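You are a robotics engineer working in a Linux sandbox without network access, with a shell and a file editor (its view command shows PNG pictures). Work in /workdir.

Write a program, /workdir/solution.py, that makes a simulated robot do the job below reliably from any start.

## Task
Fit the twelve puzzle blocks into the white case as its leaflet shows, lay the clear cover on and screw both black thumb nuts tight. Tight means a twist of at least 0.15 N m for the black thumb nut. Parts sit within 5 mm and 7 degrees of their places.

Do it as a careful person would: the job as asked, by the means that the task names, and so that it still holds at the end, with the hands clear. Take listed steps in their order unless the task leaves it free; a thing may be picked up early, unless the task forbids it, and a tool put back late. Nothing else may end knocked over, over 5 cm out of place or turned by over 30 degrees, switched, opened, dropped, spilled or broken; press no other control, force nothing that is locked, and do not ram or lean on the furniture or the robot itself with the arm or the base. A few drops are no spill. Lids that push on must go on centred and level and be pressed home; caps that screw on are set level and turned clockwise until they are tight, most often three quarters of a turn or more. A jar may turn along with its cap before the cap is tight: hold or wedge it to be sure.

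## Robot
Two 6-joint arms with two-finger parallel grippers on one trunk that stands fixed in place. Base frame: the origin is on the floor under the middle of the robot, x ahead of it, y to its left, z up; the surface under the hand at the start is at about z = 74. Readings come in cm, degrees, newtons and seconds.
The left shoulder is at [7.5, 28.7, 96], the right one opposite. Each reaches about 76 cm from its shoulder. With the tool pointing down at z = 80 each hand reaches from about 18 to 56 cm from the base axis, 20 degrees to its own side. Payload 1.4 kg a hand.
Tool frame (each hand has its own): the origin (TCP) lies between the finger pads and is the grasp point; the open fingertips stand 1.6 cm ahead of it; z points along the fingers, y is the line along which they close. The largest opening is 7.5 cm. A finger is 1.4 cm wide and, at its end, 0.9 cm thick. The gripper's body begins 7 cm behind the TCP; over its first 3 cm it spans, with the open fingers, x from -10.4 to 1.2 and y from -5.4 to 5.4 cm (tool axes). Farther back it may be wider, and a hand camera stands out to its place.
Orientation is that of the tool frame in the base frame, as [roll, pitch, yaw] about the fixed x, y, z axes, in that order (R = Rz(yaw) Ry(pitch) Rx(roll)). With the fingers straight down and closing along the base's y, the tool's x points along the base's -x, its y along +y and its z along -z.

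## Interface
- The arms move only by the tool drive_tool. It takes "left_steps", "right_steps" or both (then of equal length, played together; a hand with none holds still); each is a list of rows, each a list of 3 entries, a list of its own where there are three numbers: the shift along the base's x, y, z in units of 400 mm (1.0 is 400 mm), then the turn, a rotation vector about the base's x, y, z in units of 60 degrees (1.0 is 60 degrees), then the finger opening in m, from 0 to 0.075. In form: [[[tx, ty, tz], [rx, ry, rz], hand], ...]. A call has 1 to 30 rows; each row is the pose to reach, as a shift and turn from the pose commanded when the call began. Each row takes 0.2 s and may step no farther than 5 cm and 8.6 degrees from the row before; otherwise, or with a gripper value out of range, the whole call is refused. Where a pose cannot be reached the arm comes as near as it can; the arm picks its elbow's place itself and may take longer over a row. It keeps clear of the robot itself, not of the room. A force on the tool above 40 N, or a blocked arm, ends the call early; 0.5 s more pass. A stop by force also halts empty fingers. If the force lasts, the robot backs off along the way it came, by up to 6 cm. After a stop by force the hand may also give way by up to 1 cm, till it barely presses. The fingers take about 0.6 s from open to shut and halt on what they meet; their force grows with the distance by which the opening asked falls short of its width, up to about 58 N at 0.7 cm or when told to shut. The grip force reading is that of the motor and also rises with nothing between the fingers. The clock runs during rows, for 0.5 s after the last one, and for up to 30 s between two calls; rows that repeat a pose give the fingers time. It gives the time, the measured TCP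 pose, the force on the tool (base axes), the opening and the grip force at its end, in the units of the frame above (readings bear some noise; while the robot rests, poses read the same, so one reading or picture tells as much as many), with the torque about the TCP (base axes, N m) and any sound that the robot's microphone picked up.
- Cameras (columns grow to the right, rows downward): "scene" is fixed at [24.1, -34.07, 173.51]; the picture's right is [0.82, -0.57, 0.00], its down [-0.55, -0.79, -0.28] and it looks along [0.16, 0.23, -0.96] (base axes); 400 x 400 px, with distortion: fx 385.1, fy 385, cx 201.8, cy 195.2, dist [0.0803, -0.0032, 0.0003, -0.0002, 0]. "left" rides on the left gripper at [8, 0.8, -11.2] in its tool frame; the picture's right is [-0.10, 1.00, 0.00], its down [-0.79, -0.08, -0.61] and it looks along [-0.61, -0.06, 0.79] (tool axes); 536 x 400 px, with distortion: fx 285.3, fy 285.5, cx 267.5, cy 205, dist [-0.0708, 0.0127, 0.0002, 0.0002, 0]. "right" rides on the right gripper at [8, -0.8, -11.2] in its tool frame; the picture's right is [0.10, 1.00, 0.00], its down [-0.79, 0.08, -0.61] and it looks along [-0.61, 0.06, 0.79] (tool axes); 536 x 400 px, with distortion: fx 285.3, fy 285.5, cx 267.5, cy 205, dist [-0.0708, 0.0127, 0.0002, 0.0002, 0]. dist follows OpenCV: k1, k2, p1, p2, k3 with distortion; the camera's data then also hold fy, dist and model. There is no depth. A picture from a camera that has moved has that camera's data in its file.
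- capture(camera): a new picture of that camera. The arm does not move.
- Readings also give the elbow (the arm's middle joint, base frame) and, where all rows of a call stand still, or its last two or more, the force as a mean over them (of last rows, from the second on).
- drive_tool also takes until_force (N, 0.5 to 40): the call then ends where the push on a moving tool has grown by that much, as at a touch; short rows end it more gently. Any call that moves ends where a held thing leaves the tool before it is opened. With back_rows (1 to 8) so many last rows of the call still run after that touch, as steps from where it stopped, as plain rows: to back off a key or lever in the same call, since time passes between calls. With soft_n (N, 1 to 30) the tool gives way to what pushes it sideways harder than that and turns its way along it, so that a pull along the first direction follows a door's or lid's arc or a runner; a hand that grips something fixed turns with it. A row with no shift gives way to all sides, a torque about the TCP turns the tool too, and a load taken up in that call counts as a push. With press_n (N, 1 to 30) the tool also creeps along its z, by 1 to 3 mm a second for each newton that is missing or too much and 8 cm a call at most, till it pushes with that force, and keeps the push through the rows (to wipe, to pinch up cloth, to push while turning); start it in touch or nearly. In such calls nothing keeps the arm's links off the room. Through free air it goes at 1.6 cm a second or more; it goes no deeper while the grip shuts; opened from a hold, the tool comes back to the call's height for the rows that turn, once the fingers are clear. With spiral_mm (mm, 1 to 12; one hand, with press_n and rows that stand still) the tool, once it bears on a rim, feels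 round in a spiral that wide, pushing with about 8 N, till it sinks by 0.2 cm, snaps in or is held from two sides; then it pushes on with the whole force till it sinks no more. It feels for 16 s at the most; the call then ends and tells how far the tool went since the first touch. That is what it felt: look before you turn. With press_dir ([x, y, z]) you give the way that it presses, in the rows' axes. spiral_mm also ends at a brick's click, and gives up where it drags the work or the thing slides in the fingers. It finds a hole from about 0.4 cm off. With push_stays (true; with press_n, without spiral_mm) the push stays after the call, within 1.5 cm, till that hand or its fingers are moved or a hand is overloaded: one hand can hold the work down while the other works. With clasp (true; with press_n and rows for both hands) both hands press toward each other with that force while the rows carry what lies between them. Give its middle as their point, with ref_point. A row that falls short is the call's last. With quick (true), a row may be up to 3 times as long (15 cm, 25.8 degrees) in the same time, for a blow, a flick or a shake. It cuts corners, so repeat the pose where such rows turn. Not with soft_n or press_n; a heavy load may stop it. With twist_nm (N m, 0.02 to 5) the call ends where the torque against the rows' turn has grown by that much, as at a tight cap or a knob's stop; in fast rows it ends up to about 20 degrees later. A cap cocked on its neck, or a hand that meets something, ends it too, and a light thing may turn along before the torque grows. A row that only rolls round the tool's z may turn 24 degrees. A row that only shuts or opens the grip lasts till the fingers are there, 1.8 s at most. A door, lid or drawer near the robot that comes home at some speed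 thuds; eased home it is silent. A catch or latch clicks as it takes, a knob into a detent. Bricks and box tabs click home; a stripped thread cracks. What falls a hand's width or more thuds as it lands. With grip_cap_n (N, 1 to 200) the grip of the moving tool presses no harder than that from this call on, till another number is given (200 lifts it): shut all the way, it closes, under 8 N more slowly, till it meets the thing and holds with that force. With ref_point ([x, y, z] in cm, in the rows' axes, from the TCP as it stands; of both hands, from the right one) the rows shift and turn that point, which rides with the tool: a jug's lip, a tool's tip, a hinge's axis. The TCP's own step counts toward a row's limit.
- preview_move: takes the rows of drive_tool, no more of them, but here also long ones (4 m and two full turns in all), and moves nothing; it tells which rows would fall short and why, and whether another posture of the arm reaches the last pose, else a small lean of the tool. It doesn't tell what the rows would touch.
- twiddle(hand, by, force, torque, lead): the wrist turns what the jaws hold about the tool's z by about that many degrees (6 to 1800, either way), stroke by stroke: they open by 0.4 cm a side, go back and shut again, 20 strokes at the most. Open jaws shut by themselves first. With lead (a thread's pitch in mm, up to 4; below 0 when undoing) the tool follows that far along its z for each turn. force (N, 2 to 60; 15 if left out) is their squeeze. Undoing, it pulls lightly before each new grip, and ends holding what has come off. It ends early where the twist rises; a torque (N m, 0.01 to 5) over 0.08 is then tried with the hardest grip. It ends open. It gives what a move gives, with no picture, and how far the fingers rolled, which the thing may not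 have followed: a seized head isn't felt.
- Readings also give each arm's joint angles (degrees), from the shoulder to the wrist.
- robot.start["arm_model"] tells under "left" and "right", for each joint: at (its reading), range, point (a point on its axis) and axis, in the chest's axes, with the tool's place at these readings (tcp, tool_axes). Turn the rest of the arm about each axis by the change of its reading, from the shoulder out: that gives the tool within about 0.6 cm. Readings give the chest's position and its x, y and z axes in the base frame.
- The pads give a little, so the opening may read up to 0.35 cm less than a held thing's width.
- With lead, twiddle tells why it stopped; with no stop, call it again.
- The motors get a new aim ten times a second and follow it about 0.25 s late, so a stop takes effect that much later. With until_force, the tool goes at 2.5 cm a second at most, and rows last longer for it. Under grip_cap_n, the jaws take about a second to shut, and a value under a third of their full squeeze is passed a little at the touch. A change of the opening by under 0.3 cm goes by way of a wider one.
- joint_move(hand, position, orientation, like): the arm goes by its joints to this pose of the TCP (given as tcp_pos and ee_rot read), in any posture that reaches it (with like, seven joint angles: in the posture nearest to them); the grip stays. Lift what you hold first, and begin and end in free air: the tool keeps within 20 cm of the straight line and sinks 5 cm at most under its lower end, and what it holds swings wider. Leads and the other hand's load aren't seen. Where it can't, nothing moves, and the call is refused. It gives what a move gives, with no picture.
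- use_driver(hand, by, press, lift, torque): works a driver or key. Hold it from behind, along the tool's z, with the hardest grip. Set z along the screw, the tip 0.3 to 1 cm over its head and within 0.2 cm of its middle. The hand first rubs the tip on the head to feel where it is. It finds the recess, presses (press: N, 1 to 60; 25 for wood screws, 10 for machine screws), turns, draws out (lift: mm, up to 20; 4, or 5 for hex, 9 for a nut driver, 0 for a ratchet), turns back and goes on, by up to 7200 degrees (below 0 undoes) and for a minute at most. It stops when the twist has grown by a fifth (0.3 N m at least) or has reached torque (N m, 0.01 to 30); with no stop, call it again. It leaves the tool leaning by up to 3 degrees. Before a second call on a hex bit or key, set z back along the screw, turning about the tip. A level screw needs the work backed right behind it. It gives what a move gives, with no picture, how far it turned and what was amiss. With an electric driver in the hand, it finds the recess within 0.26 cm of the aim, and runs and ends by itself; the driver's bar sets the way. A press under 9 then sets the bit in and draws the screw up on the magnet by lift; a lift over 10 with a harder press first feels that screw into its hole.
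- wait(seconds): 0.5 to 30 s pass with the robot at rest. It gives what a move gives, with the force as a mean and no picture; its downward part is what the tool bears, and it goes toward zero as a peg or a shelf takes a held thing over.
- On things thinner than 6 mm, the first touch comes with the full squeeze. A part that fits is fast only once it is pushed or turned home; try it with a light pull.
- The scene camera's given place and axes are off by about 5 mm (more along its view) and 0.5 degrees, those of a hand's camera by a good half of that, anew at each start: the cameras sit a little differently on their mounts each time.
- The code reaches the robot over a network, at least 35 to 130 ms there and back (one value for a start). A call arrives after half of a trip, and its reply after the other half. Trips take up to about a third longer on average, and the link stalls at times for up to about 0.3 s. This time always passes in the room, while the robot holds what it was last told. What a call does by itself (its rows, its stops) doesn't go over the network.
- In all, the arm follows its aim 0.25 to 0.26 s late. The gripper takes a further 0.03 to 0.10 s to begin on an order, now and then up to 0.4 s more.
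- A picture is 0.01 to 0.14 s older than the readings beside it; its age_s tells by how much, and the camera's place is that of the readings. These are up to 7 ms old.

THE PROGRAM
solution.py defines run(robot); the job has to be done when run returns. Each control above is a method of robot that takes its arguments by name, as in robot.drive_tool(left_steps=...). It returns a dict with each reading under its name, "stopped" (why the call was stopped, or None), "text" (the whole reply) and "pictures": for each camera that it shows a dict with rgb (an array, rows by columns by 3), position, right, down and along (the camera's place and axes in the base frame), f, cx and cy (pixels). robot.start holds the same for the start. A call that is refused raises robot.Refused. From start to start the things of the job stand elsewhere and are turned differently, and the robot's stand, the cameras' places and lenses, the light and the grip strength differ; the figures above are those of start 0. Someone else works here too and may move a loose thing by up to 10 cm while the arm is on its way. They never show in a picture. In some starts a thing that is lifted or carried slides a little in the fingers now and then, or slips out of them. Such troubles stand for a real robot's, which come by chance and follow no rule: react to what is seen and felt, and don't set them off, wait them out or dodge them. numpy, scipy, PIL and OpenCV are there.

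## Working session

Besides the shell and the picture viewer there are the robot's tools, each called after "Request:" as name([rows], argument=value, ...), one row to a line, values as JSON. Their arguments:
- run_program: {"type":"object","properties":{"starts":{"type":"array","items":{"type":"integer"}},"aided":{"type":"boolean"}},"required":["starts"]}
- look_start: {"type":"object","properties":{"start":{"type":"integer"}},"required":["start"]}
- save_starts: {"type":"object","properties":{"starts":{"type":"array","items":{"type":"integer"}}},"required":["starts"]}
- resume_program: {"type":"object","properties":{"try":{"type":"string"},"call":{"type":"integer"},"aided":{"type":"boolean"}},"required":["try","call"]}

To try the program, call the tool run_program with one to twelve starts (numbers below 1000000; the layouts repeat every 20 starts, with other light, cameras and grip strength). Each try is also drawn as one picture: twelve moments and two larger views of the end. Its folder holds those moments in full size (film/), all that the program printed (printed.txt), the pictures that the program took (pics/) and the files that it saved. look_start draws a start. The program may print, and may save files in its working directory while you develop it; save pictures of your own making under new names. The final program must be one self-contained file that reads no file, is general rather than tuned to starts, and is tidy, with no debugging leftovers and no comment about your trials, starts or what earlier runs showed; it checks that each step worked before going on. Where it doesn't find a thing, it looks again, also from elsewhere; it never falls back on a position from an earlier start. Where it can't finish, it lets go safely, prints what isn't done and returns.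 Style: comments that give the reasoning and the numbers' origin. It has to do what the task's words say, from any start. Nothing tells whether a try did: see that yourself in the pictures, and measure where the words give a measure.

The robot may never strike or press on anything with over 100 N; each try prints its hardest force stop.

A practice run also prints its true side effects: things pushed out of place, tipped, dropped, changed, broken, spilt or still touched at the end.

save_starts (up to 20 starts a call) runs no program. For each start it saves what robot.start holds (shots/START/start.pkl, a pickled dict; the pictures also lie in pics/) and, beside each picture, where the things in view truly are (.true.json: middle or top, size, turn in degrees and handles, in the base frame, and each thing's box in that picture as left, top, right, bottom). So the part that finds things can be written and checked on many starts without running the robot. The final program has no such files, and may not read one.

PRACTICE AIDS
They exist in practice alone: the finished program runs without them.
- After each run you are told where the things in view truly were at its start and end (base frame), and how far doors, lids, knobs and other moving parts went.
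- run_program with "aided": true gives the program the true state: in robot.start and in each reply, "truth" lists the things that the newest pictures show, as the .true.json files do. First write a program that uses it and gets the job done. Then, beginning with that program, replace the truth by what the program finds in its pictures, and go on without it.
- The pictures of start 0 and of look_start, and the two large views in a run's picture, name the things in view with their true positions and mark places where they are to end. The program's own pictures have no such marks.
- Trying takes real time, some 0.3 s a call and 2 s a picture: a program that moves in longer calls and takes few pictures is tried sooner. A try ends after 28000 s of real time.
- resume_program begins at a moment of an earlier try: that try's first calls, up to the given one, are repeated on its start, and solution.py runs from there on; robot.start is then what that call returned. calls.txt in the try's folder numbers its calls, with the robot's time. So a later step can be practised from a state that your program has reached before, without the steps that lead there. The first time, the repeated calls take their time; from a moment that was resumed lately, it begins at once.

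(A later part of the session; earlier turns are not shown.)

View /workdir/v/a.png

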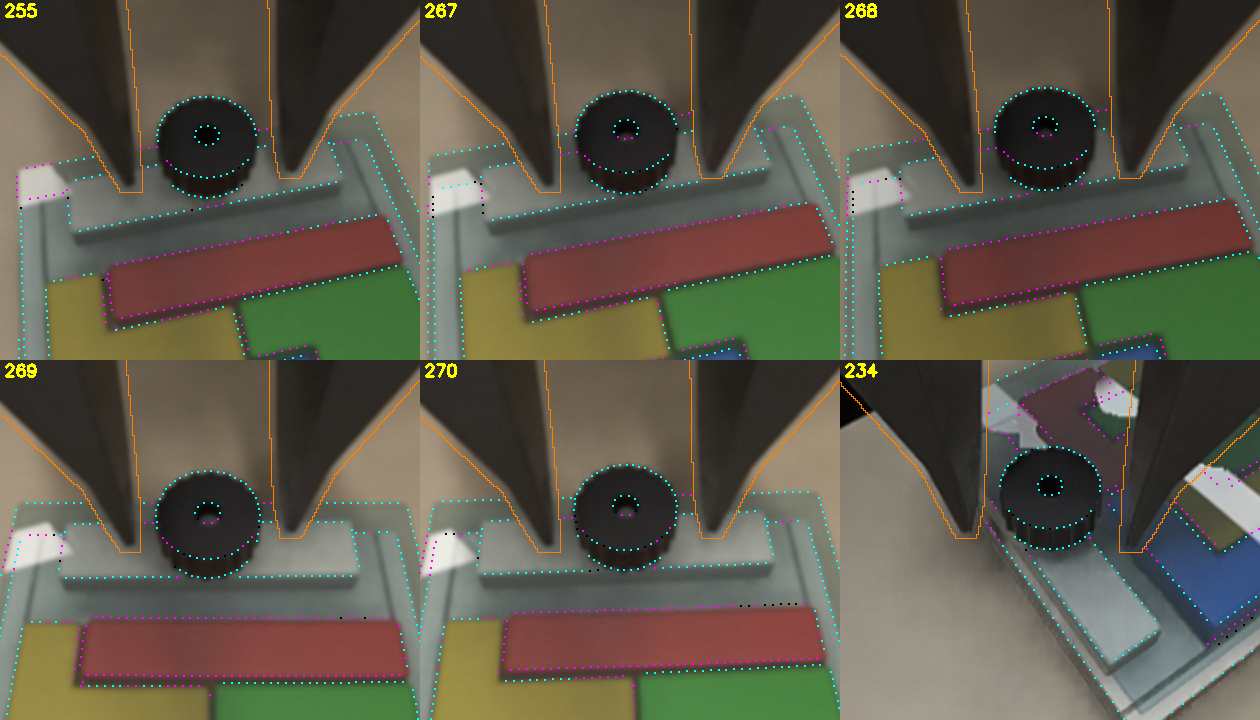

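```bash
cd /workdir; ls; cat build.sh; wc -l s/*
```

```text
__pycache__
an1.py
an10.py
an11.py
an12.py
an13.py
an14.py
an2.py
an3.py
an4.py
an5.py
an5b.py
an6.py
an7.py
an8.py
an9.py
bench.pkl
build.sh
dbg.py
dev.py
ed.py
fing.pkl
lg.py
mkstate.py
mock.py
mont.py
nts.py
pics
runs
s
s_bak0
s_bak1
s_bak2
s_bak3
s_bak4
s_bak5
s_bak6
s_bak7
s_bak8
s_bak9
shots
solution.py
src
start0
t1.py
t10.py
t11.py
t12.py
t13.py
t14.py
t15.py
t16.py
t17.py
t18.py
t19.py
t1b.py
t2.py
t20.py
t21.py
t22.py
t23.py
t24.py
t25.py
t26.py
t27.py
t28.py
t29.py
t3.py
t30.py
t31.py
t32.py
t33.py
t34.py
t35.py
t3b.py
t4.py
t5.py
t6.py
t7.py
t8.py
t9.py
tape.pkl
tr.py
v
x
#!/bin/bash
# build.sh [experiment.py...]: solution.py = parts + wrapper + experiments; without arguments the final file
cd /workdir
if [ -n "$1" ]; then cat s/?_*.py dev.py "$@" > solution.py
else cat s/?_*.py | grep -vE '^\s*(note\(|note_|dump\()' | sed -e :a -e '/^\n*$/{$d;N;ba' -e '}' > solution.py; fi
python3 -m py_compile solution.py && wc -l solution.py
   171 s/a_geom.py
   219 s/b_shapes.py
   389 s/c_vision.py
   451 s/d_world.py
   178 s/e_arm.py
   428 s/f_plan.py
   331 s/g_job.py
   225 s/h_job.py
  2392 total
```

```bash
cd /workdir; cat s/h_job.py
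```

```text
# ------------------------------------------------------------------------------------- the job

# A nut slips 6 mm onto its stud and then takes six turns of 1 mm. Once it bears on the cover, the
# twist grows by about 0.01 N m a degree, and a stop on twist comes up to 10 degrees late.
NUT_START = STUD_TOP - 0.6
TWIST = 0.25


class Job(Worker):
    def tool_for(self, thing, goal, height=0.0):
        """Where the tool has to be to hold a thing that high over a place in the case."""
        return shifted(self.case.local @ goal @ inverse(thing.local), height * UP)

    def in_case_frame(self, thing):
        return inverse(self.case.local) @ thing.pose

    def off_goal(self, thing, goals):
        """How far a thing's corners are from the nearest of its goals: (sideways, upward) at most."""
        shape, T = COVER_PLATE if thing.shape is COVER else thing.shape, self.in_case_frame(thing)
        if shape.is_round:
            goals = [level(*goal[:3, 3], heading(T)) for goal in goals]
        return min((np.linalg.norm(offsets[:, :2], axis=1).max(), offsets[:, 2].max()) for goal in goals
                   for offsets in [apply(T, shape.corners) - apply(goal, shape.corners)])

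    def put_in(self, thing, goals, rim, points, slack):
        """Fetches a thing and lowers it to one of its goals, as far as the fingers may go.

        It can first touch something at rim above the goal. Its points are what has to line up.
        """
        def check():
            if not (thing.sure and self.case.sure):
                raise Trouble('the %s or the case was lost from sight' % thing.name)

        arm, goal = self.fetch(thing, goals)
        for _ in range(2):
            self.travel(arm, self.tool_for(thing, goal, rim + 2))
            self.look(arm)
            check()
            self.line_up(arm, lambda: self.tool_for(thing, goal, rim + 0.35),
                         lambda: apply(thing.local, points), 0.07, check)
            lowest = Obstacles(self.world, arm).lowest(arm, self.tool_for(thing, goal), self.grasp.release)
            if lowest > rim - 0.4:
                raise Trouble('the %s has slid too far in the fingers' % thing.name)
            arm.lower(self.tool_for(thing, goal, lowest - 0.1 * (lowest == 0)))
            for shake in 0.2, 0.35, 0:
                self.look(arm)
                note('in hand', thing.name, 'lowest %.1f' % (10 * lowest), self.twist_off(thing, goal), 'F', arm.force)
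                if self.off_goal(thing, [goal])[1] < lowest + slack:
                    self.world.put_in_case(thing, goal[2, 3], 0.15, 2)
                    self.let_go(arm)
                    note('PLACED', thing.name, thing.sure, self.twist_off(thing, goal))
                    return
                if not shake or lean(self.in_case_frame(thing)) > 8:
                    break
                arm.shake(shake)
            arm.slide(shifted(arm.pose, (rim + 1.5 - lowest) * UP), 0.7)
            self.look(arm)
        raise Trouble('the %s did not go in' % thing.name)

    def persist(self, step):
        """Repeats a step till it reports that nothing is left to do, putting up with some trouble."""
        tries, troubled = 20, False
        while tries > 0:
            try:
                if troubled:
                    self.recover()
                troubled = False
                if step():
                    return
                tries -= 1
            except Trouble as trouble:
                print('Held up, as %s.' % trouble)
                note('TROUBLE', trouble)
                self.failed += [self.attempt] if self.attempt else []
                self.attempt, troubled, tries = None, True, tries - trouble.weight
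        raise Trouble('a step kept failing')

    # ---- the blocks

    def bulges(self, block):
        """Where a block in the case stands out of its cells: (how far, its place, the way out)."""
        home = min(places_for(block.shape), key=lambda goal: self.off_goal(block, [goal]))
        T, found = self.in_case_frame(block), []
        for point, normal in block.shape.sides:
            there, normal = apply(home, point), home[:3, :3] @ normal
            found.append(((apply(T, point) - there) @ normal, there, normal))
        return sorted(found, key=lambda bulge: -bulge[0])

    def fit_block(self, block):
        """One step toward having a block in its place. True if it already is."""
        goals = places_for(block.shape)
        self.find(block)
        aside, proud = self.off_goal(block, goals)
        if aside < 1.3 and proud < 0.25 and lean(block.local) < 30:
            if not block.flat:
                self.world.put_in_case(block, FLOOR, 0.07, 1, flat=True)
            # The next block's lead-in pushes aside what is up to 2 mm in its way.
            for bulge, there, out in self.bulges(block):
                # The fingers stay over the wall's top, unless that would tip a single row of cells.
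                height = 1.1 if np.ptp(block.shape.cells @ out[:2]) > 1 else 0.5
                # The fingertips begin 8 mm off the block; they are about 1 cm through.
                if bulge > 0.19 and self.poke(block, there + (bulge + 1.3) * out + height * UP,
                                              -(bulge + 0.78) * out):
                    return False
            if aside < 0.45:
                return True
        elif aside < 0.6 and proud < 1.2:
            T = self.in_case_frame(block)
            tops = apply(T, np.c_[block.shape.cells, np.full(5, BLOCK_HEIGHT)])
            if self.poke(block, tops[tops[:, 2].argmax()] + 0.6 * UP, -(proud + 1.8) * UP):
                return False
        self.put_in(block, goals, BLOCK_HEIGHT, block.shape.corners, 0.35)
        return False

    def fit_blocks(self, blocks):
        """One step toward having the last block in as well. The others may have been pushed aside."""
        self.find(blocks[-1])
        # If it has fallen into the case, it hides others and has to be seen to first.
        return all(map(self.fit_block, blocks[::-1] if blocks[-1].in_case else blocks))

    # ---- the cover

    def lay_cover(self):
        cover, goals = self.world.cover, [level(0, 0, BOSS, yaw) for yaw in (0, 180)]
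        self.find(cover)
        aside, proud = self.off_goal(cover, goals)
        if aside < 0.5 and proud < 0.6:
            return True
        self.put_in(cover, goals, STUD_TOP - BOSS, np.array([[STUD_X, 0, 0], [-STUD_X, 0, 0]]), 0.5)
        return False

    # ---- the nuts

    def nut_on(self, stud):
        return next((nut for nut in self.world.nuts if nut.sure and nut.in_case
                     and np.linalg.norm(self.in_case_frame(nut)[:2, 3] - [stud, 0]) < 0.3), None)

    def screw_nut(self, stud):
        for nut in self.world.nuts:
            self.find(nut)
        nut = self.nut_on(stud)
        if nut:
            return self.tighten(nut, stud)
        nut = min((nut for nut in self.world.nuts if nut is not self.nut_on(-stud)),
                  key=lambda nut: nut.local[0, 3])
        self.put_in(nut, [level(stud, 0, NUT_START, yaw) for yaw in range(0, 360, 30)],
                    STUD_TOP - NUT_START, np.zeros((1, 3)), 0.3)
        return False

    def tighten(self, nut, stud):
        """Turns a nut clockwise, stroke by stroke, till two in a row are stopped by its twist."""
        arm, self.grasp, yaws = Planner(self.world, nut, self.failed).strokes()
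        self.attempt = nut, arm, self.grasp

        def tool(yaw, hold, down=0.0):
            return level(*nut.local[:3, 3] - down * UP, yaw) @ hold

        def arc(yaws, hold, down=0.0):
            return [arm.joints_for(tool(yaw, hold, down)) for yaw in yaws]

        hold, stops = self.grasp.tool, 0
        note('TURN', arm.side, yaws[0], yaws[-1], self.grasp.tilt)
        self.travel(arm, tool(yaws[0], hold, -4.5), self.grasp.opening)
        self.look(arm)
        self.line_up(arm, lambda: tool(yaws[0], hold, -1.6), lambda: FINGERTIPS, 0.14, lambda: None)
        arm.lower(tool(yaws[0], hold))
        for stroke in range(5000 // int(yaws[0] - yaws[-1]) + 4):
            self.look(arm)
            if self.nut_on(stud) is not nut:
                raise Trouble('the %s is not on its stud' % nut.name)
            height = self.in_case_frame(nut)[2, 3] - BOSS - PLATE
            if stops == 2:
                arm.slide(shifted(arm.pose, 4.5 * UP), 0.7)
                if height > 0.2:
                    raise Trouble('the %s has jammed above the cover' % nut.name)
                return True
            arm.grip(0)
            if not self.grasp.holds(arm.opening):
                raise Trouble('the %s was not gripped' % nut.name)
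            # The case is loose and would turn along at 0.2 N m. Aiming 2 cm too low presses it on
            # the bench with 11 N, and it then stands 0.4 N m. The first stroke only finds the thread.
            down = 2.0 if stroke else 0.5
            held = inverse(level(*nut.local[:3, 3], yaws[0])) @ arm.pose
            held = pose(hold[:3, :3], held[:3, 3])
            arm.follow([arm.joints_for(tool(yaws[0], held, down * k / 3)) for k in (1, 2, 3)])
            turn = np.arange(yaws[0], yaws[0] - 60, -3)[1:] if stops else yaws[1:]
            stopped = arm.turn(arc(turn, held, down), TWIST + 0.05 * stops)
            stops = stops + 1 if stopped else 0
            reached = yaws[0] + wrap(heading(arm.pose @ inverse(held)) - yaws[0] + 90) - 90
            note('stroke', stroke, 'height %.2f' % (10 * height), 'turned %.0f' % (yaws[0] - reached), stopped, 'M', arm.moment, 'F', arm.force)
            arm.follow(arc([reached], held))
            arm.grip(self.grasp.opening)
            self.world.disturb(self.case, 0.1, 1.5)
            self.world.screwed(nut, (yaws[0] - reached) / 3600)
            arm.follow(arc([yaw for yaw in yaws[::-1] if yaw > reached] or yaws[:1], hold))
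        raise Trouble('the %s does not get tight' % nut.name)

    def take_stock(self):
        for thing in self.things.values():
            self.find(thing)
        return True

    def steps(self):
        """(what it does, the step) in the order of the leaflet."""
        yield 'find all the parts', self.take_stock
        blocks = [self.things[letter] for letter in ORDER]
        for n, block in enumerate(blocks, 1):
            yield 'fit the ' + block.name, functools.partial(self.fit_blocks, blocks[:n])
        yield 'lay the cover on', self.lay_cover
        for stud, which in (STUD_X, 'first'), (-STUD_X, 'second'):
            yield 'screw the %s nut tight' % which, functools.partial(self.screw_nut, stud)


def run(robot):
    job = Job(robot)
    left = list(job.steps())
    try:
        job.survey()
        while left:
            job.persist(left[0][1])
            left.pop(0)
            dump()
    except Trouble as trouble:
        print('Giving up, as %s. Not done: %s.' % (trouble, '; '.join(what for what, _ in left)))
    job.withdraw()
```

```bash
cd /workdir; cat s/e_arm.py s/g_job.py
```

```text
# ---------------------------------------------------------------------------------------- arms

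# Friction holds a joint up to 0.4 degrees off its aim and lets go with a jump, so small corrections
# only hunt. But a landing repeats to about 0.5 mm if all joints come from the same side, and if it
# comes down at 2 mm a row; it then ends 3.3 mm high. All this was measured in free air.
WIND_UP = np.array([0.5, -1, -1.5, 1, 0.7, 0.7])
USUAL_LEAD = np.array([0, 0, -0.33, 0, 0, 0])


class Trouble(Exception):
    """A step did not work out as planned. Its weight is how many of the step's tries that uses up."""
    weight = 1


class Stopped(Trouble):
    """The robot ended a move early. That may have been a knock, which is not to be repeated often."""
    weight = 4


class Exhausted(Trouble):
    """A long search or a long series of tries was in vain."""
    weight = 8


class Arm:
    """One arm: its readings, what it was last told, and how far the readings are from the truth."""

    # Spread of the errors: each joint's zero, the sag of the links under their weight, the pose of
    # the shoulder and of the gripper, and last what these miss in the present posture.
    SPREAD = np.r_[[3.0] * 6, [0.7] * 4, [0.3] * 3, [0.007] * 3, [0.25] * 3, [0.005] * 3,
                   [0.06] * 3, [0.002] * 3]

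    def __init__(self, robot, side):
        self.robot, self.side = robot, side
        self.errors = np.zeros(len(self.SPREAD))
        self.slot = self.bench_blueness = None
        self.read(robot.start)
        self.q_seen, self.commanded, self.lead = self.q, self.read_pose, USUAL_LEAD
        self.aimed_opening = float(np.clip(self.opening, 0, 7.5))
        camera = read_camera(robot.capture(camera=side)['pictures'][side])
        self.mount = self.told_mount = inverse(self.read_pose) @ camera

    def read(self, reply):
        roll, pitch, yaw = reply[self.side + '_ee_rot']
        self.read_pose = pose(rz(yaw) @ ry(pitch) @ rx(roll), reply[self.side + '_tcp_pos'])
        self.q = backward(self.side, self.read_pose)
        self.opening = reply[self.side + '_grip_width']
        self.force = np.array(reply[self.side + '_ft_force'])
        self.moment = np.array(reply[self.side + '_moment'])

    def adapt_to(self, views):
        """Finds how the camera sits on the hand, and how the bench looks in its colour cast."""
        self.mount = fit_mount(views, self.told_mount)
        bench = grid(np.arange(33, 53), np.arange(-26, 27), [TABLE])[:, :, 0]
        samples = []
        for view in views:
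            view.hide_hand()
            camera = self.true_pose(view.q, self.errors) @ self.mount
            pixels = view.project(apply(inverse(camera), bench))
            samples.append(sample(view.blueness(), pixels)[view.labels_at(pixels) == BENCH])
        # The case, the cover and the leaflet are all bluer than the bench.
        self.bench_blueness = np.percentile(np.concatenate(samples), 30)

    @staticmethod
    def joint_errors(q, errors):
        upper, fore, wrist = np.sin(link_angles(q))
        return errors[:6] + [0, errors[6] * upper + errors[7] * fore, errors[8] * fore,
                             errors[9] * wrist, 0, 0]

    def mountings(self, errors):
        """The errors of the chain's foot and of its end, as poses to multiply it with."""
        shoulder = pose(np.eye(3), SHOULDERS[self.side])
        return nudged(shoulder, errors[10:16]) @ inverse(shoulder), nudged(np.eye(4), errors[16:22])

    def true_pose(self, q, errors):
        foot, end = self.mountings(errors)
        return nudged(foot @ forward(self.side, q + self.joint_errors(q, errors)) @ end, errors[22:])

    @property
    def pose(self):
        return self.true_pose(self.q, self.errors)

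    def joints_for(self, T):
        """The joint readings at which the tool is truly at T."""
        foot, end = self.mountings(self.errors)
        true = backward(self.side, inverse(foot) @ nudged(T, -self.errors[22:]) @ inverse(end))
        return true - self.joint_errors(true - self.errors[:6], self.errors)

    def picture(self):
        return View(self.robot.capture(camera=self.side)['pictures'][self.side], self)

    @property
    def aim(self):
        return backward(self.side, self.commanded)

    def play(self, aims, opening=None, **options):
        """Commands a list of joint angles, a row each."""
        if min(map(joint_margin, aims)) < min(0, joint_margin(self.aim) - 0.1):
            raise Trouble('the %s arm does not reach that far' % self.side)
        if opening is not None:
            self.aimed_opening = float(np.clip(opening, 0, 7.5))
        poses = [self.commanded]
        for q in aims:
            start, twist = poses[-1], gap(poses[-1], forward(self.side, q))
            # A row may step 5 cm and 8.6 degrees at most.
            n = int(max(np.linalg.norm(twist[:3]) / 4.8, np.degrees(np.linalg.norm(twist[3:])) / 8.3)) + 1
            poses += [nudged(start, twist * (k + 1) / n) for k in range(n)]
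        while len(poses) > 1:
            # A rotation vector tells the way round only for less than half a turn.
            turned = np.cumsum([angle_between(a, b) for a, b in zip(poses, poses[1:31])])
            steps = [gap(self.commanded, T) for T in poses[1:1 + np.sum(turned < 175)]]
            rows = [[(step[:3] / 40).tolist(), (np.degrees(step[3:]) / 60).tolist(),
                     self.aimed_opening / 100] for step in steps]
            try:
                reply = self.robot.drive_tool(**{self.side + '_steps': rows}, **options)
            except self.robot.Refused as refusal:
                raise Trouble('a move was refused (%s)' % refusal) from refusal
            self.read(reply)
            poses = poses[len(rows):]
            self.commanded = poses[0]
            stopped = reply['stopped'] or ('out of reach' if 'out of reach' in reply['text'] else None)
            if stopped:
                self.commanded = self.read_pose
                raise Stopped('the %s arm did not get there (%s)' % (self.side, stopped))

    def follow(self, path, opening=None, **options):
        """Drives through joint angles, and rests at the last."""
        self.play([*path, path[-1]], opening, **options)

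    def line_to(self, T, step=1.0, start=None):
        """Joint readings that take the tool to T along a straight line, step cm apart."""
        start = self.pose if start is None else start
        twist = gap(start, T)
        n = int(max(np.linalg.norm(twist[:3]), np.degrees(np.linalg.norm(twist[3:])) / 3) / step) + 1
        return [self.joints_for(nudged(start, twist * (k + 1) / n)) for k in range(n)]

    def slide(self, T, step):
        self.follow(self.line_to(T, step))

    def swing(self, T, opening=None):
        self.follow(joint_line(self.side, self.q, self.joints_for(T)), opening)

    def land(self, T):
        """Comes down the last centimetre to a pose in free air, and learns from what it misses."""
        top = shifted(nudged(T, self.lead), UP)
        q = self.joints_for(top)
        self.follow([q + WIND_UP] * 3 + [q] + self.line_to(shifted(top, -UP), 0.2, top))
        self.lead = self.lead + 0.6 * gap(self.pose, T)

    def lower(self, T, step=0.2):
        """Goes on from a landing, with the joints kept as taut as they are."""
        self.follow(self.line_to(nudged(T, self.lead), step, self.true_pose(self.aim, self.errors)))

    def shake(self, radius):
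        """Circles and twists about its aim, to free what has caught on an edge."""
        T = self.true_pose(self.aim, self.errors)
        self.follow([self.joints_for(nudged(T, size * radius * np.array(
            [np.cos(k), np.sin(k), 0, 0, 0, 0.1 * np.sin(0.6 * k)])))
            for k, size in enumerate(np.interp(range(20), (0, 3, 12, 19), (0.4, 1, 1, 0)))])

    def turn(self, path, twist):
        """Follows a path; True if it was ended by the twist growing that much."""
        try:
            self.follow(path, twist_nm=twist)
        except Stopped as stop:
            if 'torque' in str(stop):
                return True
            raise
        return False

    def miss(self, T, points):
        """How far sideways some points on the tool are from where they would be at T."""
        return np.linalg.norm((apply(T, points) - apply(self.pose, points))[:, :2], axis=1).max()

    def grip(self, opening):
        self.play([self.aim], opening)


# --------------------------------------------------------------------------- looking and handling

# First looks of the left arm (x, y, z, yaw, tilt, opening); the right one mirrors them. They are
# high and near enough to clear the leaflet and the rack wherever those stand, and they vary all
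# joints, which shows up the errors of each.
FIRST_LOOKS = [(24, 22, 97, 0, 0, 7.5), (26, 6, 97, -15, 0, 1.5), (39, 2, 94, 50, 0, 7.5),
               (41, 22, 95, 10, 0, 1.5), (38, 19, 93, -85, 12, 7.5), (41, 10, 91, -10, 18, 4.0)]
FINGERTIPS = np.array([[0, -1.5, TIP], [0, 1.5, TIP]])


class Worker:
    """The skills that do not depend on what is being built. One arm works while the other waits."""

    def __init__(self, robot):
        self.arms = [Arm(robot, 'left'), Arm(robot, 'right')]
        self.world = World(self.arms)
        self.case, self.things = self.world.case, self.world.things
        self.active = self.grasp = self.attempt = None
        self.failed = []        # (thing, arm, grasp) that led to trouble
        self.pokes = collections.Counter()
        self.sides = itertools.cycle((0, 30, -30, 15, -15))     # so that no search repeats the last

    @property
    def load(self):
        return next((thing for thing in self.things.values() if thing.holder), None)

    def travel(self, arm, goal, opening=None):
        """Goes to a tool pose through free air, drawing up and back as far as need be."""
        if self.active is not arm:
            self.park()
        self.active, arm.lead = arm, USUAL_LEAD
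        opening = arm.aimed_opening if opening is None else opening
        path = Obstacles(self.world, arm).route(arm, goal, max(opening, arm.opening), self.load)
        if path is None:
            raise Trouble('there is no free way for the %s arm' % arm.side)
        arm.follow(path, opening)

    def park(self):
        if self.active:
            self.travel(self.active, parking(self.active, self.world.bench))
        self.active = None

    def look(self, arm):
        view = arm.picture()
        view.hide_hand()
        self.world.observe(view)
        return view

    def survey(self):
        """Finds the errors of the arms and cameras, and what lies where."""
        views = []
        for arm in self.arms:
            arm.slide(parking(arm, None), 3)
        for arm, side in zip(self.arms, (1, -1)):
            own = []
            for x, y, z, yaw, tilt, opening in FIRST_LOOKS:
                arm.swing(tool_at(x, side * y, z, side * yaw, tilt), opening)
                own.append(arm.picture())
            arm.swing(parking(arm, None))
            arm.adapt_to(own)
            views.append(own)
        views = [view for pair in zip(*views) for view in pair]
        self.world.take_survey(views)
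        if self.case.local is None:
            raise Trouble('the case was not found')
        self.world.leaflet, self.world.bench = find_bench(views, self.case.local)
        for arm in self.arms:
            arm.swing(parking(arm, self.world.bench))

    def find(self, thing):
        """Looks over the bench, from where the thing was last, till it is found."""
        spots = apply(self.world.bench, grid((7, -8, -24), (29, -29, 14, -14, 0), [0]).reshape(-1, 3))
        spots = [spot for spot in spots if self.world.within_bench(spot)]
        if thing.local is not None:
            last = thing.local[:3, 3]
            spots = [last] * 3 + sorted(spots, key=lambda spot: np.linalg.norm(spot - last))
        for n, spot in enumerate(2 * spots):
            if thing.fallen or n == 3 and not thing.sure and thing is not self.case and thing.local is not None:
                self.examine(thing)
            if thing.sure:
                return
            self.look_at(spot, next(self.sides))
        if not thing.sure:
            raise Exhausted('the %s was not found' % thing.name)

    def examine(self, thing):
        """Finds out how a thing lies that may have fallen. That takes pictures from several sides."""
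        sights = []
        for side in next(self.sides) / 3 + np.array([0, 45, -45]):
            view = self.look_at(thing.local[:3, 3], side)
            sights += [Fit(self.world, view).sight_of(thing)] if view else []
        found = self.world.search_fallen(thing, sights)
        thing.sure, thing.fallen = found is not None, False
        if thing.sure:
            thing.in_case = self.world.near_case(found[:3, 3], 0)
            flat = lean(found) < 8 and found[2, 3] < TABLE + 0.35
            self.world.reset(thing, level(*found[:2, 3], TABLE, heading(found)) if flat else found,
                             0.15, 3, flat)

    def look_at(self, spot, side):
        """Takes a picture, from about that side, with a spot just clear of the shut fingers."""
        shape, leaflet = self.world.fixtures()[0]
        turns = sorted((0, 15, -15, 30, -30, 50, -50), key=lambda turn: abs(turn - side))
        for arm in sorted(self.arms, key=lambda arm: np.linalg.norm(spot - SHOULDERS[arm.side])):
            obstacles = Obstacles(self.world, arm)
            azimuth = bearing(spot - SHOULDERS[arm.side])
            for away, turn, tilt in itertools.product((25, 33), turns, (5, 18, 30)):
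                R = tool_at(0, 0, 0, azimuth + turn, tilt)[:3, :3]
                eye = spot - away * R @ ry(-20) @ UP
                tool = pose(R, eye - R @ arm.mount[:3, 3])
                hidden = cast([(shape, shifted(leaflet, -eye))], (spot - eye)[None])[0][0] < 1
                if not hidden and strain(arm, tool) < 2 \
                        and obstacles.clearance(arm, arm.joints_for(tool), tool, 0) > 1.9:
                    self.travel(arm, tool, 0.3)
                    return self.look(arm)
        return None

    def line_up(self, arm, target, points, within, check):
        """Lands till some points on the tool are near enough to where they would be at target()."""
        for attempt in range(5):
            arm.land(target())
            self.look(arm)
            check()
            note('lined', 10 * (arm.pose - target())[:3, 3], 'miss %.2f' % (10 * arm.miss(target(), points())))
            if arm.miss(target(), points()) < within * 1.25 ** attempt:
                return
        raise Trouble('the %s hand could not be lined up' % arm.side)

    def come_down_on(self, arm, thing, hold, depth, opening):
        """Brings the tool to a pose in a thing's frame at which the fingers go that deep down it."""
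        def above(height):
            return shifted(thing.local @ hold, height * UP)

        def check():
            if not thing.sure or distance(thing.local, planned) > 1 \
                    or angle_between(thing.local, planned) > 10 and not thing.shape.is_round:
                raise Trouble('the %s is not where it was' % thing.name)

        planned = thing.local
        self.travel(arm, above(depth + 3.7), opening)
        self.look(arm)
        check()
        self.line_up(arm, lambda: above(depth + 0.7), lambda: FINGERTIPS, 0.14, check)
        arm.lower(above(0))
        note('down', 10 * (arm.pose - above(0))[:3, 3])

    def drag(self, arm, thing, tool, way):
        hold = inverse(thing.local) @ tool
        self.come_down_on(arm, thing, hold, 0.7, 0)
        arm.lower(shifted(thing.local @ hold, way), 0.3)
        note('dragged', 10 * (arm.pose - shifted(thing.local @ hold, way))[:3, 3], arm.force)
        self.world.let_fall(thing, shifted(thing.local, way))
        arm.slide(shifted(arm.pose, 4 * UP), 0.7)
        self.look(arm)

    def pick(self, arm, thing, grasp):
        self.grasp, self.attempt = grasp, (thing, arm, grasp)
        self.come_down_on(arm, thing, grasp.tool, grasp.depth, grasp.opening)
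        lying = inverse(arm.pose) @ thing.local
        arm.grip(0)
        note('gripped %.2f' % arm.opening)
        if not grasp.holds(arm.opening):
            thing.fallen = True
            raise Trouble('the %s was not gripped' % thing.name)
        # The pads centre the thing between them and square it up.
        local = pose(grasp.tool[:3, :3].T, lying[:3, 3])
        local[1, 3] = inverse(grasp.tool)[1, 3]
        thing.holder, rise = arm, 2.8 + 1.5 * thing.in_case
        thing.in_case = False
        self.world.reset(thing, local, 0.08, 1, flat=False)
        arm.slide(shifted(arm.pose, rise * UP), 0.7)
        self.look(arm)

    def let_go(self, arm, askew=False):
        """Opens no more than it takes, so the fingers touch no neighbour, and rises."""
        arm.grip(min(self.grasp.release, arm.opening + 0.8))
        if askew:
            arm.slide(drawn_back(arm.pose), 0.4)
        arm.slide(shifted(arm.pose, 3.8 * UP), 0.7)
        self.look(arm)

    def set_down(self, arm, thing, spot):
        def above(height):
            return shifted(leaving(thing, spot), height * UP)

        self.travel(arm, above(2.5))
        self.look(arm)
        arm.land(above(1))
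        arm.lower(above(-0.05))
        left, thing.holder = thing.pose, None
        if lean(left) > 15:
            self.world.let_fall(thing, left)
        else:
            self.world.reset(thing, level(*left[:2, 3], TABLE, heading(left)), 0.2, 2)
        self.let_go(arm, thing.fallen)

    def fetch(self, thing, goals):
        """Picks a thing up in a way that suits one of its goals in the case; gives arm and goal."""
        for _ in range(7):
            self.find(self.case)
            self.find(thing)
            if thing.toppled:
                self.right(thing)
                continue
            move = Planner(self.world, thing, self.failed).next_move(
                [self.case.local @ goal for goal in goals])
            if move is None:
                self.bring_within_reach(thing)
                continue
            arm, grasp, target, final = move
            goal = inverse(self.case.local) @ target
            note('MOVE', thing.name, arm.side, 'w %.1f yaw %d tilt %d' % (grasp.width, grasp.yaw, grasp.tilt), None if final else target[:2, 3])
            self.pick(arm, thing, grasp)
            if final:
                return arm, goal
            self.set_down(arm, thing, target)
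        raise Exhausted('the %s could not be brought into a hold that suits its place' % thing.name)

    def right(self, block):
        """Turns a toppled block a quarter turn toward upright."""
        planner = Planner(self.world, block, self.failed)
        hold = planner.any_hold(block.local)
        note('RIGHT', block.name, round(lean(block.local)), hold and (hold[0].side, hold[1].tilt))
        if hold is None:
            return self.bring_within_reach(block)
        arm, grasp = hold
        self.pick(arm, block, grasp)
        return self.set_down(arm, block, planner.resting_place(arm))

    def bring_within_reach(self, wanted):
        """Drags a thing that cannot be gripped where it lies, or else clears what is in the way."""
        move = Planner(self.world, wanted).any_drag()
        if move:
            note('MOVE', wanted.name, move[0].side, 'w 0 yaw %d tilt %d' % (bearing(-move[2]), round(180 - lean(move[1]))), 'drag', move[2])
            return self.drag(move[0], wanted, *move[1:])
        others = [thing for thing in self.world.known() if thing not in (wanted, self.case)
                  and not thing.in_case and distance(thing.local, wanted.local) < 25]
        others.sort(key=lambda thing: distance(thing.local, wanted.local))
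        # It may take more than one; the nearest of the fewest that would do goes first.
        for gone in [[thing] for thing in others] + [others[:n] for n in range(2, len(others) + 1)]:
            freed = Planner(self.world, wanted, without=gone)
            if freed.any_hold(wanted.local) or freed.any_drag():
                for thing in gone:
                    planner = Planner(self.world, thing, self.failed)
                    hold = planner.any_hold(thing.local)
                    if hold:
                        arm, grasp = hold
                        note('MOVE', thing.name, arm.side, 'w %.1f yaw %d tilt %d' % (grasp.width, grasp.yaw, grasp.tilt), 'aside')
                        self.pick(arm, thing, grasp)
                        return self.set_down(arm, thing, planner.resting_place(arm, wanted))
        wanted.fallen = True
        raise Trouble('the %s is out of reach' % wanted.name)

    def poke(self, block, start, way):
        """Pushes a block with the shut fingertips: from a point in the case's frame, by a shift in it.

        False if there is no room for that, or if it has been tried often enough.
        """
        def tool(hold, shift):
            return self.case.local @ shifted(hold, start + shift)

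        # The fingers push with their flat front or with a side; their back is sloped.
        holds = [pose(R, -R @ [0, 0, TIP]) for turn in (180, 90, -90) for tilt in (0, 12, 22)
                 for R in [tool_at(0, 0, 0, bearing(way) + turn, tilt)[:3, :3]]]

        def cost(arm, hold):
            room = min(Obstacles(self.world, arm, without).clearance(arm, backward(arm.side, T), T, 0)
                       for without, T in (([], tool(hold, 0)), ([block], tool(hold, way * [1, 1, 0]))))
            return strain(arm, tool(hold, 0)) + ((180 - lean(hold)) / 12) ** 2 if room > 0.1 else np.inf

        _, best = cheapest(list(itertools.product(self.arms, holds)), lambda arm, hold: 0, cost)
        if best is None or self.pokes[block] == 4:
            return False
        self.pokes[block] += 1
        arm, hold = best
        note('POKE', arm.side, start, way)
        self.travel(arm, tool(hold, 3.5 * UP), 0)
        self.look(arm)
        self.line_up(arm, lambda: tool(hold, 1.5 * UP), lambda: FINGERTIPS / 3, 0.1, lambda: None)
        arm.lower(tool(hold, 0))
        arm.lower(tool(hold, way), 0.1)
        # Friction leaves the hand a millimetre or two short.
        for _ in range(3 if way[:2].any() else 0):
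            short = (tool(hold, way) - arm.pose)[:3, 3] @ self.case.local[:3, :3] @ unit(way)
            note('short %.2f' % (10 * short))
            if short < 0.04:
                break
            arm.lead = arm.lead + np.r_[self.case.local[:3, :3] @ unit(way) * 0.8 * short, 0, 0, 0]
            arm.lower(tool(hold, way), 0.1)
        arm.lower(tool(hold, 0.3 * UP))
        arm.slide(shifted(arm.pose, 3.5 * UP), 0.7)
        self.look(arm)
        return True

    def recover(self):
        """After trouble, gets back to empty hands in free air."""
        arm, thing = self.active, self.load
        if arm is None:
            return
        if thing and not self.grasp.holds(arm.opening):
            self.world.let_fall(thing, thing.pose)
        if not self.load and arm.aimed_opening < arm.opening - 0.3:
            arm.grip(arm.opening + 0.8)
        if arm.pose[2, 3] < TABLE + 6:
            arm.slide(shifted(arm.pose, 3.5 * UP), 0.7)
        self.look(arm)
        if self.load:
            self.set_down(arm, thing, Planner(self.world, thing).resting_place(arm))

    def withdraw(self):
        """Ends with empty hands, drawn back. What has no better place is let down where it is."""
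        for _ in range(3):
            try:
                if self.load:
                    self.recover()
                return self.park()
            except Trouble as trouble:
                print('Withdrawing is held up, as %s.' % trouble)
                arm, thing = self.active, self.load
                with contextlib.suppress(Trouble):
                    if thing:
                        arm.follow(arm.line_to(shifted(arm.pose, (TABLE - thing.pose[2, 3]) * UP), 0.4),
                                   until_force=10)
                with contextlib.suppress(Trouble):
                    if thing:
                        thing.local, thing.holder = thing.pose, None
                        arm.grip(arm.opening + 1)
                    arm.slide(shifted(arm.pose, 4 * UP), 0.7)
        return None
```

```bash
cd /workdir; cat dev.py nts.py; ls runs/027_start53; grep -n "stroke\|TURN" runs/027_start53/*.txt | cut -c1-220 | head -60
```

```text
# ---- development wrapper (not part of the final program)
import pickle, time, traceback, copy, sys
np.set_printoptions(precision=2, suppress=True, linewidth=200)
DEV = dict(log=[], pics=0, t0=time.time(), job=None, lines=[], time=0, truth=None)
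def note(*a):
    DEV['lines'].append('%6.1f #%d p%d ' % (DEV['time'], DEV.get('calls', 0), DEV['pics']) + ' '.join(str(x) for x in a))
class Spy:
    def __init__(s, robot):
        s.r = robot; s.start = robot.start; s.Refused = robot.Refused
    def __getattr__(s, name):
        def call(**kw):
            o = getattr(s.r, name)(**kw)
            DEV['calls'] = DEV.get('calls', 0) + 1
            DEV['time'] = o.get('time', DEV['time'])
            if name == 'capture': DEV['pics'] += 1
            if o.get('truth'): DEV['truth'] = o['truth']
            e = {k: v for k, v in o.items() if k != 'pictures'}
            if o.get('pictures'): e['pictures'] = {c: {k: v for k, v in p.items() if k != 'rgb'} for c, p in o['pictures'].items()}
            DEV['log'].append(dict(kind='call', n=DEV['calls'], pic=DEV['pics'], name=name, kw=kw, o=e))
            if o.get('stopped'): note('STOPPED', name, o['stopped'])
            return o
        return call
def snapshot(w):
    return dict(P=w.P.astype(np.float32), leaflet=w.leaflet, bench=w.bench,
                arms=[{k: copy.deepcopy(v) for k, v in vars(a).items() if k != 'robot'} for a in w.arms],
                things={n: dict({k: copy.deepcopy(v) for k, v in vars(t).items() if k not in ('shape', 'holder', 'seen_in', 'grasp')}, holder=t.holder and t.holder.side) for n, t in w.things.items()})
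_vinit = View.__init__
def vinit(s, picture, arm):
    _vinit(s, picture, arm); s.n = DEV['pics']
View.__init__ = vinit
_commit = Fit.commit
def commit(s):
    DEV['txt'] = ' '.join('%s%s%d/%d' % (t.name[:2], '*' if t in s.fresh else ':', a * 100, n) for t, (a, n) in getattr(s, 'support', {}).items())
    _commit(s)
Fit.commit = commit
_observe = World.observe
def observe(w, view, *a, **k):
    before = snapshot(w); t = time.process_time(); r = _observe(w, view, *a, **k)
    DEV['log'].append(dict(kind='look', n=view.n, side=view.arm.side, q=view.q, opening=view.opening, args=(a, k), before=before, after=dict(snapshot(w), P=None)))
    note('look', view.n, view.arm.side[0], a or k or '', '%.1fs' % (time.process_time() - t), DEV['txt'])
    return r
World.observe = observe
def dump():
    pickle.dump(DEV['log'], open('log.pkl', 'wb')); open('notes.txt', 'w').write('\n'.join(DEV['lines']) + '\n')
def wrapped(body):
    def run(robot):
        try: body(Spy(robot))
        except Exception: note(traceback.format_exc()); print(traceback.format_exc()[-900:])
        finally: dump(); print('sim %.0f real %.0f cpu %.0f pics %d' % (DEV['time'], time.time() - DEV['t0'], time.process_time(), DEV['pics']))
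    return run
def twist_off(self, thing, goal):
    twist = gap(goal, inverse(self.case.local) @ thing.pose)
    return np.r_[10 * twist[:3], np.degrees(twist[3:])]
Job.twist_off = twist_off
"""nt.py RUN KEY FROM_PIC TO_PIC: compact notes"""
import sys,re,glob
run,key,a,b=sys.argv[1:5];d=sorted(glob.glob('runs/%s_start%s*'%tuple(run.split('_'))),key=len)[0]
out=''
for l in open(d+'/notes.txt'):
    m=re.match(r' *[\d.]+ #(\d+) p(\d+) (.*)',l)
    if not m or not int(a)<=int(m[2])<=int(b): continue
    t=m[3]
    if t.startswith('look'): out+=' %s%s[%s]'%(m[2],t.split()[2],' '.join(x for x in t.split()[4:] if any(x.startswith(k) for k in key.split(',')) or '*' in x))
    elif t.startswith('lined'): out+=' ~'+t.split()[-1]
    elif not t.startswith('STOPPED'): out+='\n#%s %s'%(m[1],re.sub(r'\s+',' ',t)[:110])
print(out)
calls.txt
film
film.png
log.pkl
notes.txt
pics
printed.txt
solution.py
runs/027_start53/notes.txt:416:1085.3 #536 p215 TURN right 135.7045717381654 -24.29542826183458 0
runs/027_start53/notes.txt:423:1117.4 #549 p219 stroke 0 height 5.66 turned 159 False M [-0.21  0.01  0.04] F [0.1 1.7 3.1]
runs/027_start53/notes.txt:425:1132.0 #556 p220 stroke 1 height 5.19 turned 159 False M [-0.22 -0.08  0.07] F [0.3 0.3 8.1]
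runs/027_start53/notes.txt:427:1146.8 #563 p221 stroke 2 height 4.77 turned 159 False M [-0.24 -0.03  0.03] F [-0.6  0.   7.5]
runs/027_start53/notes.txt:429:1161.6 #570 p222 stroke 3 height 4.28 turned 159 False M [-0.14  0.    0.02] F [-2.1 -2.8  8.1]
runs/027_start53/notes.txt:431:1176.1 #577 p223 stroke 4 height 3.78 turned 159 False M [-0.43  0.09  0.06] F [0.7 0.5 8.2]
runs/027_start53/notes.txt:433:1190.9 #584 p224 stroke 5 height 3.40 turned 159 False M [-0.31  0.03  0.03] F [0.1 1.1 8.8]
runs/027_start53/notes.txt:435:1205.6 #591 p225 stroke 6 height 3.00 turned 159 False M [-0.13 -0.04  0.02] F [ 0.4 -0.2  7. ]
runs/027_start53/notes.txt:437:1220.5 #598 p226 stroke 7 height 2.65 turned 159 False M [-0.37 -0.06  0.01] F [-0.7  0.4  7.3]
runs/027_start53/notes.txt:439:1235.4 #605 p227 stroke 8 height 2.27 turned 159 False M [-0.3   0.1   0.03] F [0.6 0.1 8.6]
runs/027_start53/notes.txt:441:1250.1 #612 p228 stroke 9 height 1.77 turned 159 False M [-0.28  0.11  0.04] F [ 0.5 -0.6  9.5]
runs/027_start53/notes.txt:443:1264.8 #619 p229 stroke 10 height 1.39 turned 159 False M [-0.32  0.06  0.06] F [ 0.1 -0.5  8. ]
runs/027_start53/notes.txt:446:1278.2 #626 p230 stroke 11 height 0.66 turned 84 True M [-0.16 -0.03 -0.04] F [-0.2  0.9 -0.7]
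runs/027_start53/notes.txt:448:1291.2 #633 p231 stroke 12 height 0.47 turned 56 False M [-0.14  0.32  0.03] F [ 0.3 -0.6  6.2]
runs/027_start53/notes.txt:450:1303.4 #640 p232 stroke 13 height 0.31 turned 159 False M [-0.18 -0.05  0.03] F [ 1.7 -0.6  9.1]
runs/027_start53/notes.txt:453:1318.1 #647 p233 stroke 14 height 0.04 turned 140 True M [-0.06  0.12 -0.03] F [-1.1  0.7  0. ]
runs/027_start53/notes.txt:456:1329.1 #654 p234 stroke 15 height -0.60 turned 4 True M [ 0.09 -0.1  -0.04] F [-0.5  0.5  0.8]
runs/027_start53/notes.txt:489:1428.7 #701 p251 TURN left 78.01474543112815 -81.98525456887185 0
runs/027_start53/notes.txt:496:1451.8 #712 p255 stroke 0 height 4.66 turned 159 False M [-0.06 -0.02  0.06] F [-0.7  0.9  4.8]
runs/027_start53/notes.txt:498:1466.4 #719 p256 stroke 1 height 4.26 turned 159 False M [-0.16  0.21  0.03] F [-0.9  0.3 10.9]
runs/027_start53/notes.txt:500:1481.2 #726 p257 stroke 2 height 3.76 turned 159 False M [-0.18  0.07  0.03] F [-0.5 -0.7 12.3]
runs/027_start53/notes.txt:502:1496.2 #733 p258 stroke 3 height 3.24 turned 159 False M [-0.01  0.35  0.06] F [-0.4 -1.5 10.4]
runs/027_start53/notes.txt:504:1511.1 #740 p259 stroke 4 height 2.76 turned 159 False M [-0.24  0.02  0.  ] F [-0.3 -0.3 11.1]
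runs/027_start53/notes.txt:506:1525.9 #747 p260 stroke 5 height 2.26 turned 159 False M [-0.05  0.24  0.03] F [-0.6 -0.8 10.2]
runs/027_start53/notes.txt:508:1540.8 #754 p261 stroke 6 height 1.80 turned 159 False M [-0.11  0.27  0.03] F [-0.4 -1.7 12.2]
runs/027_start53/notes.txt:510:1555.3 #761 p262 stroke 7 height 1.31 turned 160 False M [-0.13  0.33  0.02] F [ 0.4 -1.3 11.2]
runs/027_start53/notes.txt:512:1569.8 #768 p263 stroke 8 height 0.85 turned 159 False M [-0.19  0.18  0.02] F [-1.6 -0.7 12. ]
runs/027_start53/notes.txt:514:1584.5 #775 p264 stroke 9 height 0.45 turned 159 False M [-0.25  0.23  0.05] F [-0.5 -0.2 10.8]
runs/027_start53/notes.txt:516:1599.3 #782 p265 stroke 10 height -0.08 turned 159 False M [-0.08  0.26  0.03] F [-1.8 -1.7 10.8]
runs/027_start53/notes.txt:518:1614.1 #789 p266 stroke 11 height -0.57 turned 159 False M [-0.01  0.33  0.03] F [ 0.1 -2.  11.6]
runs/027_start53/notes.txt:520:1629.7 #796 p267 stroke 12 height -1.04 turned 158 False M [-0.14 -0.15  0.07] F [-2.3 -0.7 10.9]
runs/027_start53/notes.txt:523:1642.6 #803 p268 stroke 13 height -1.46 turned 60 True M [-0.14 -0.17 -0.05] F [ 0.2 -0.6  0.3]
runs/027_start53/notes.txt:526:1653.0 #810 p269 stroke 14 height -1.81 turned 1 True M [ 0.08 -0.32 -0.11] F [-0.1 -0.4  1.2]
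```

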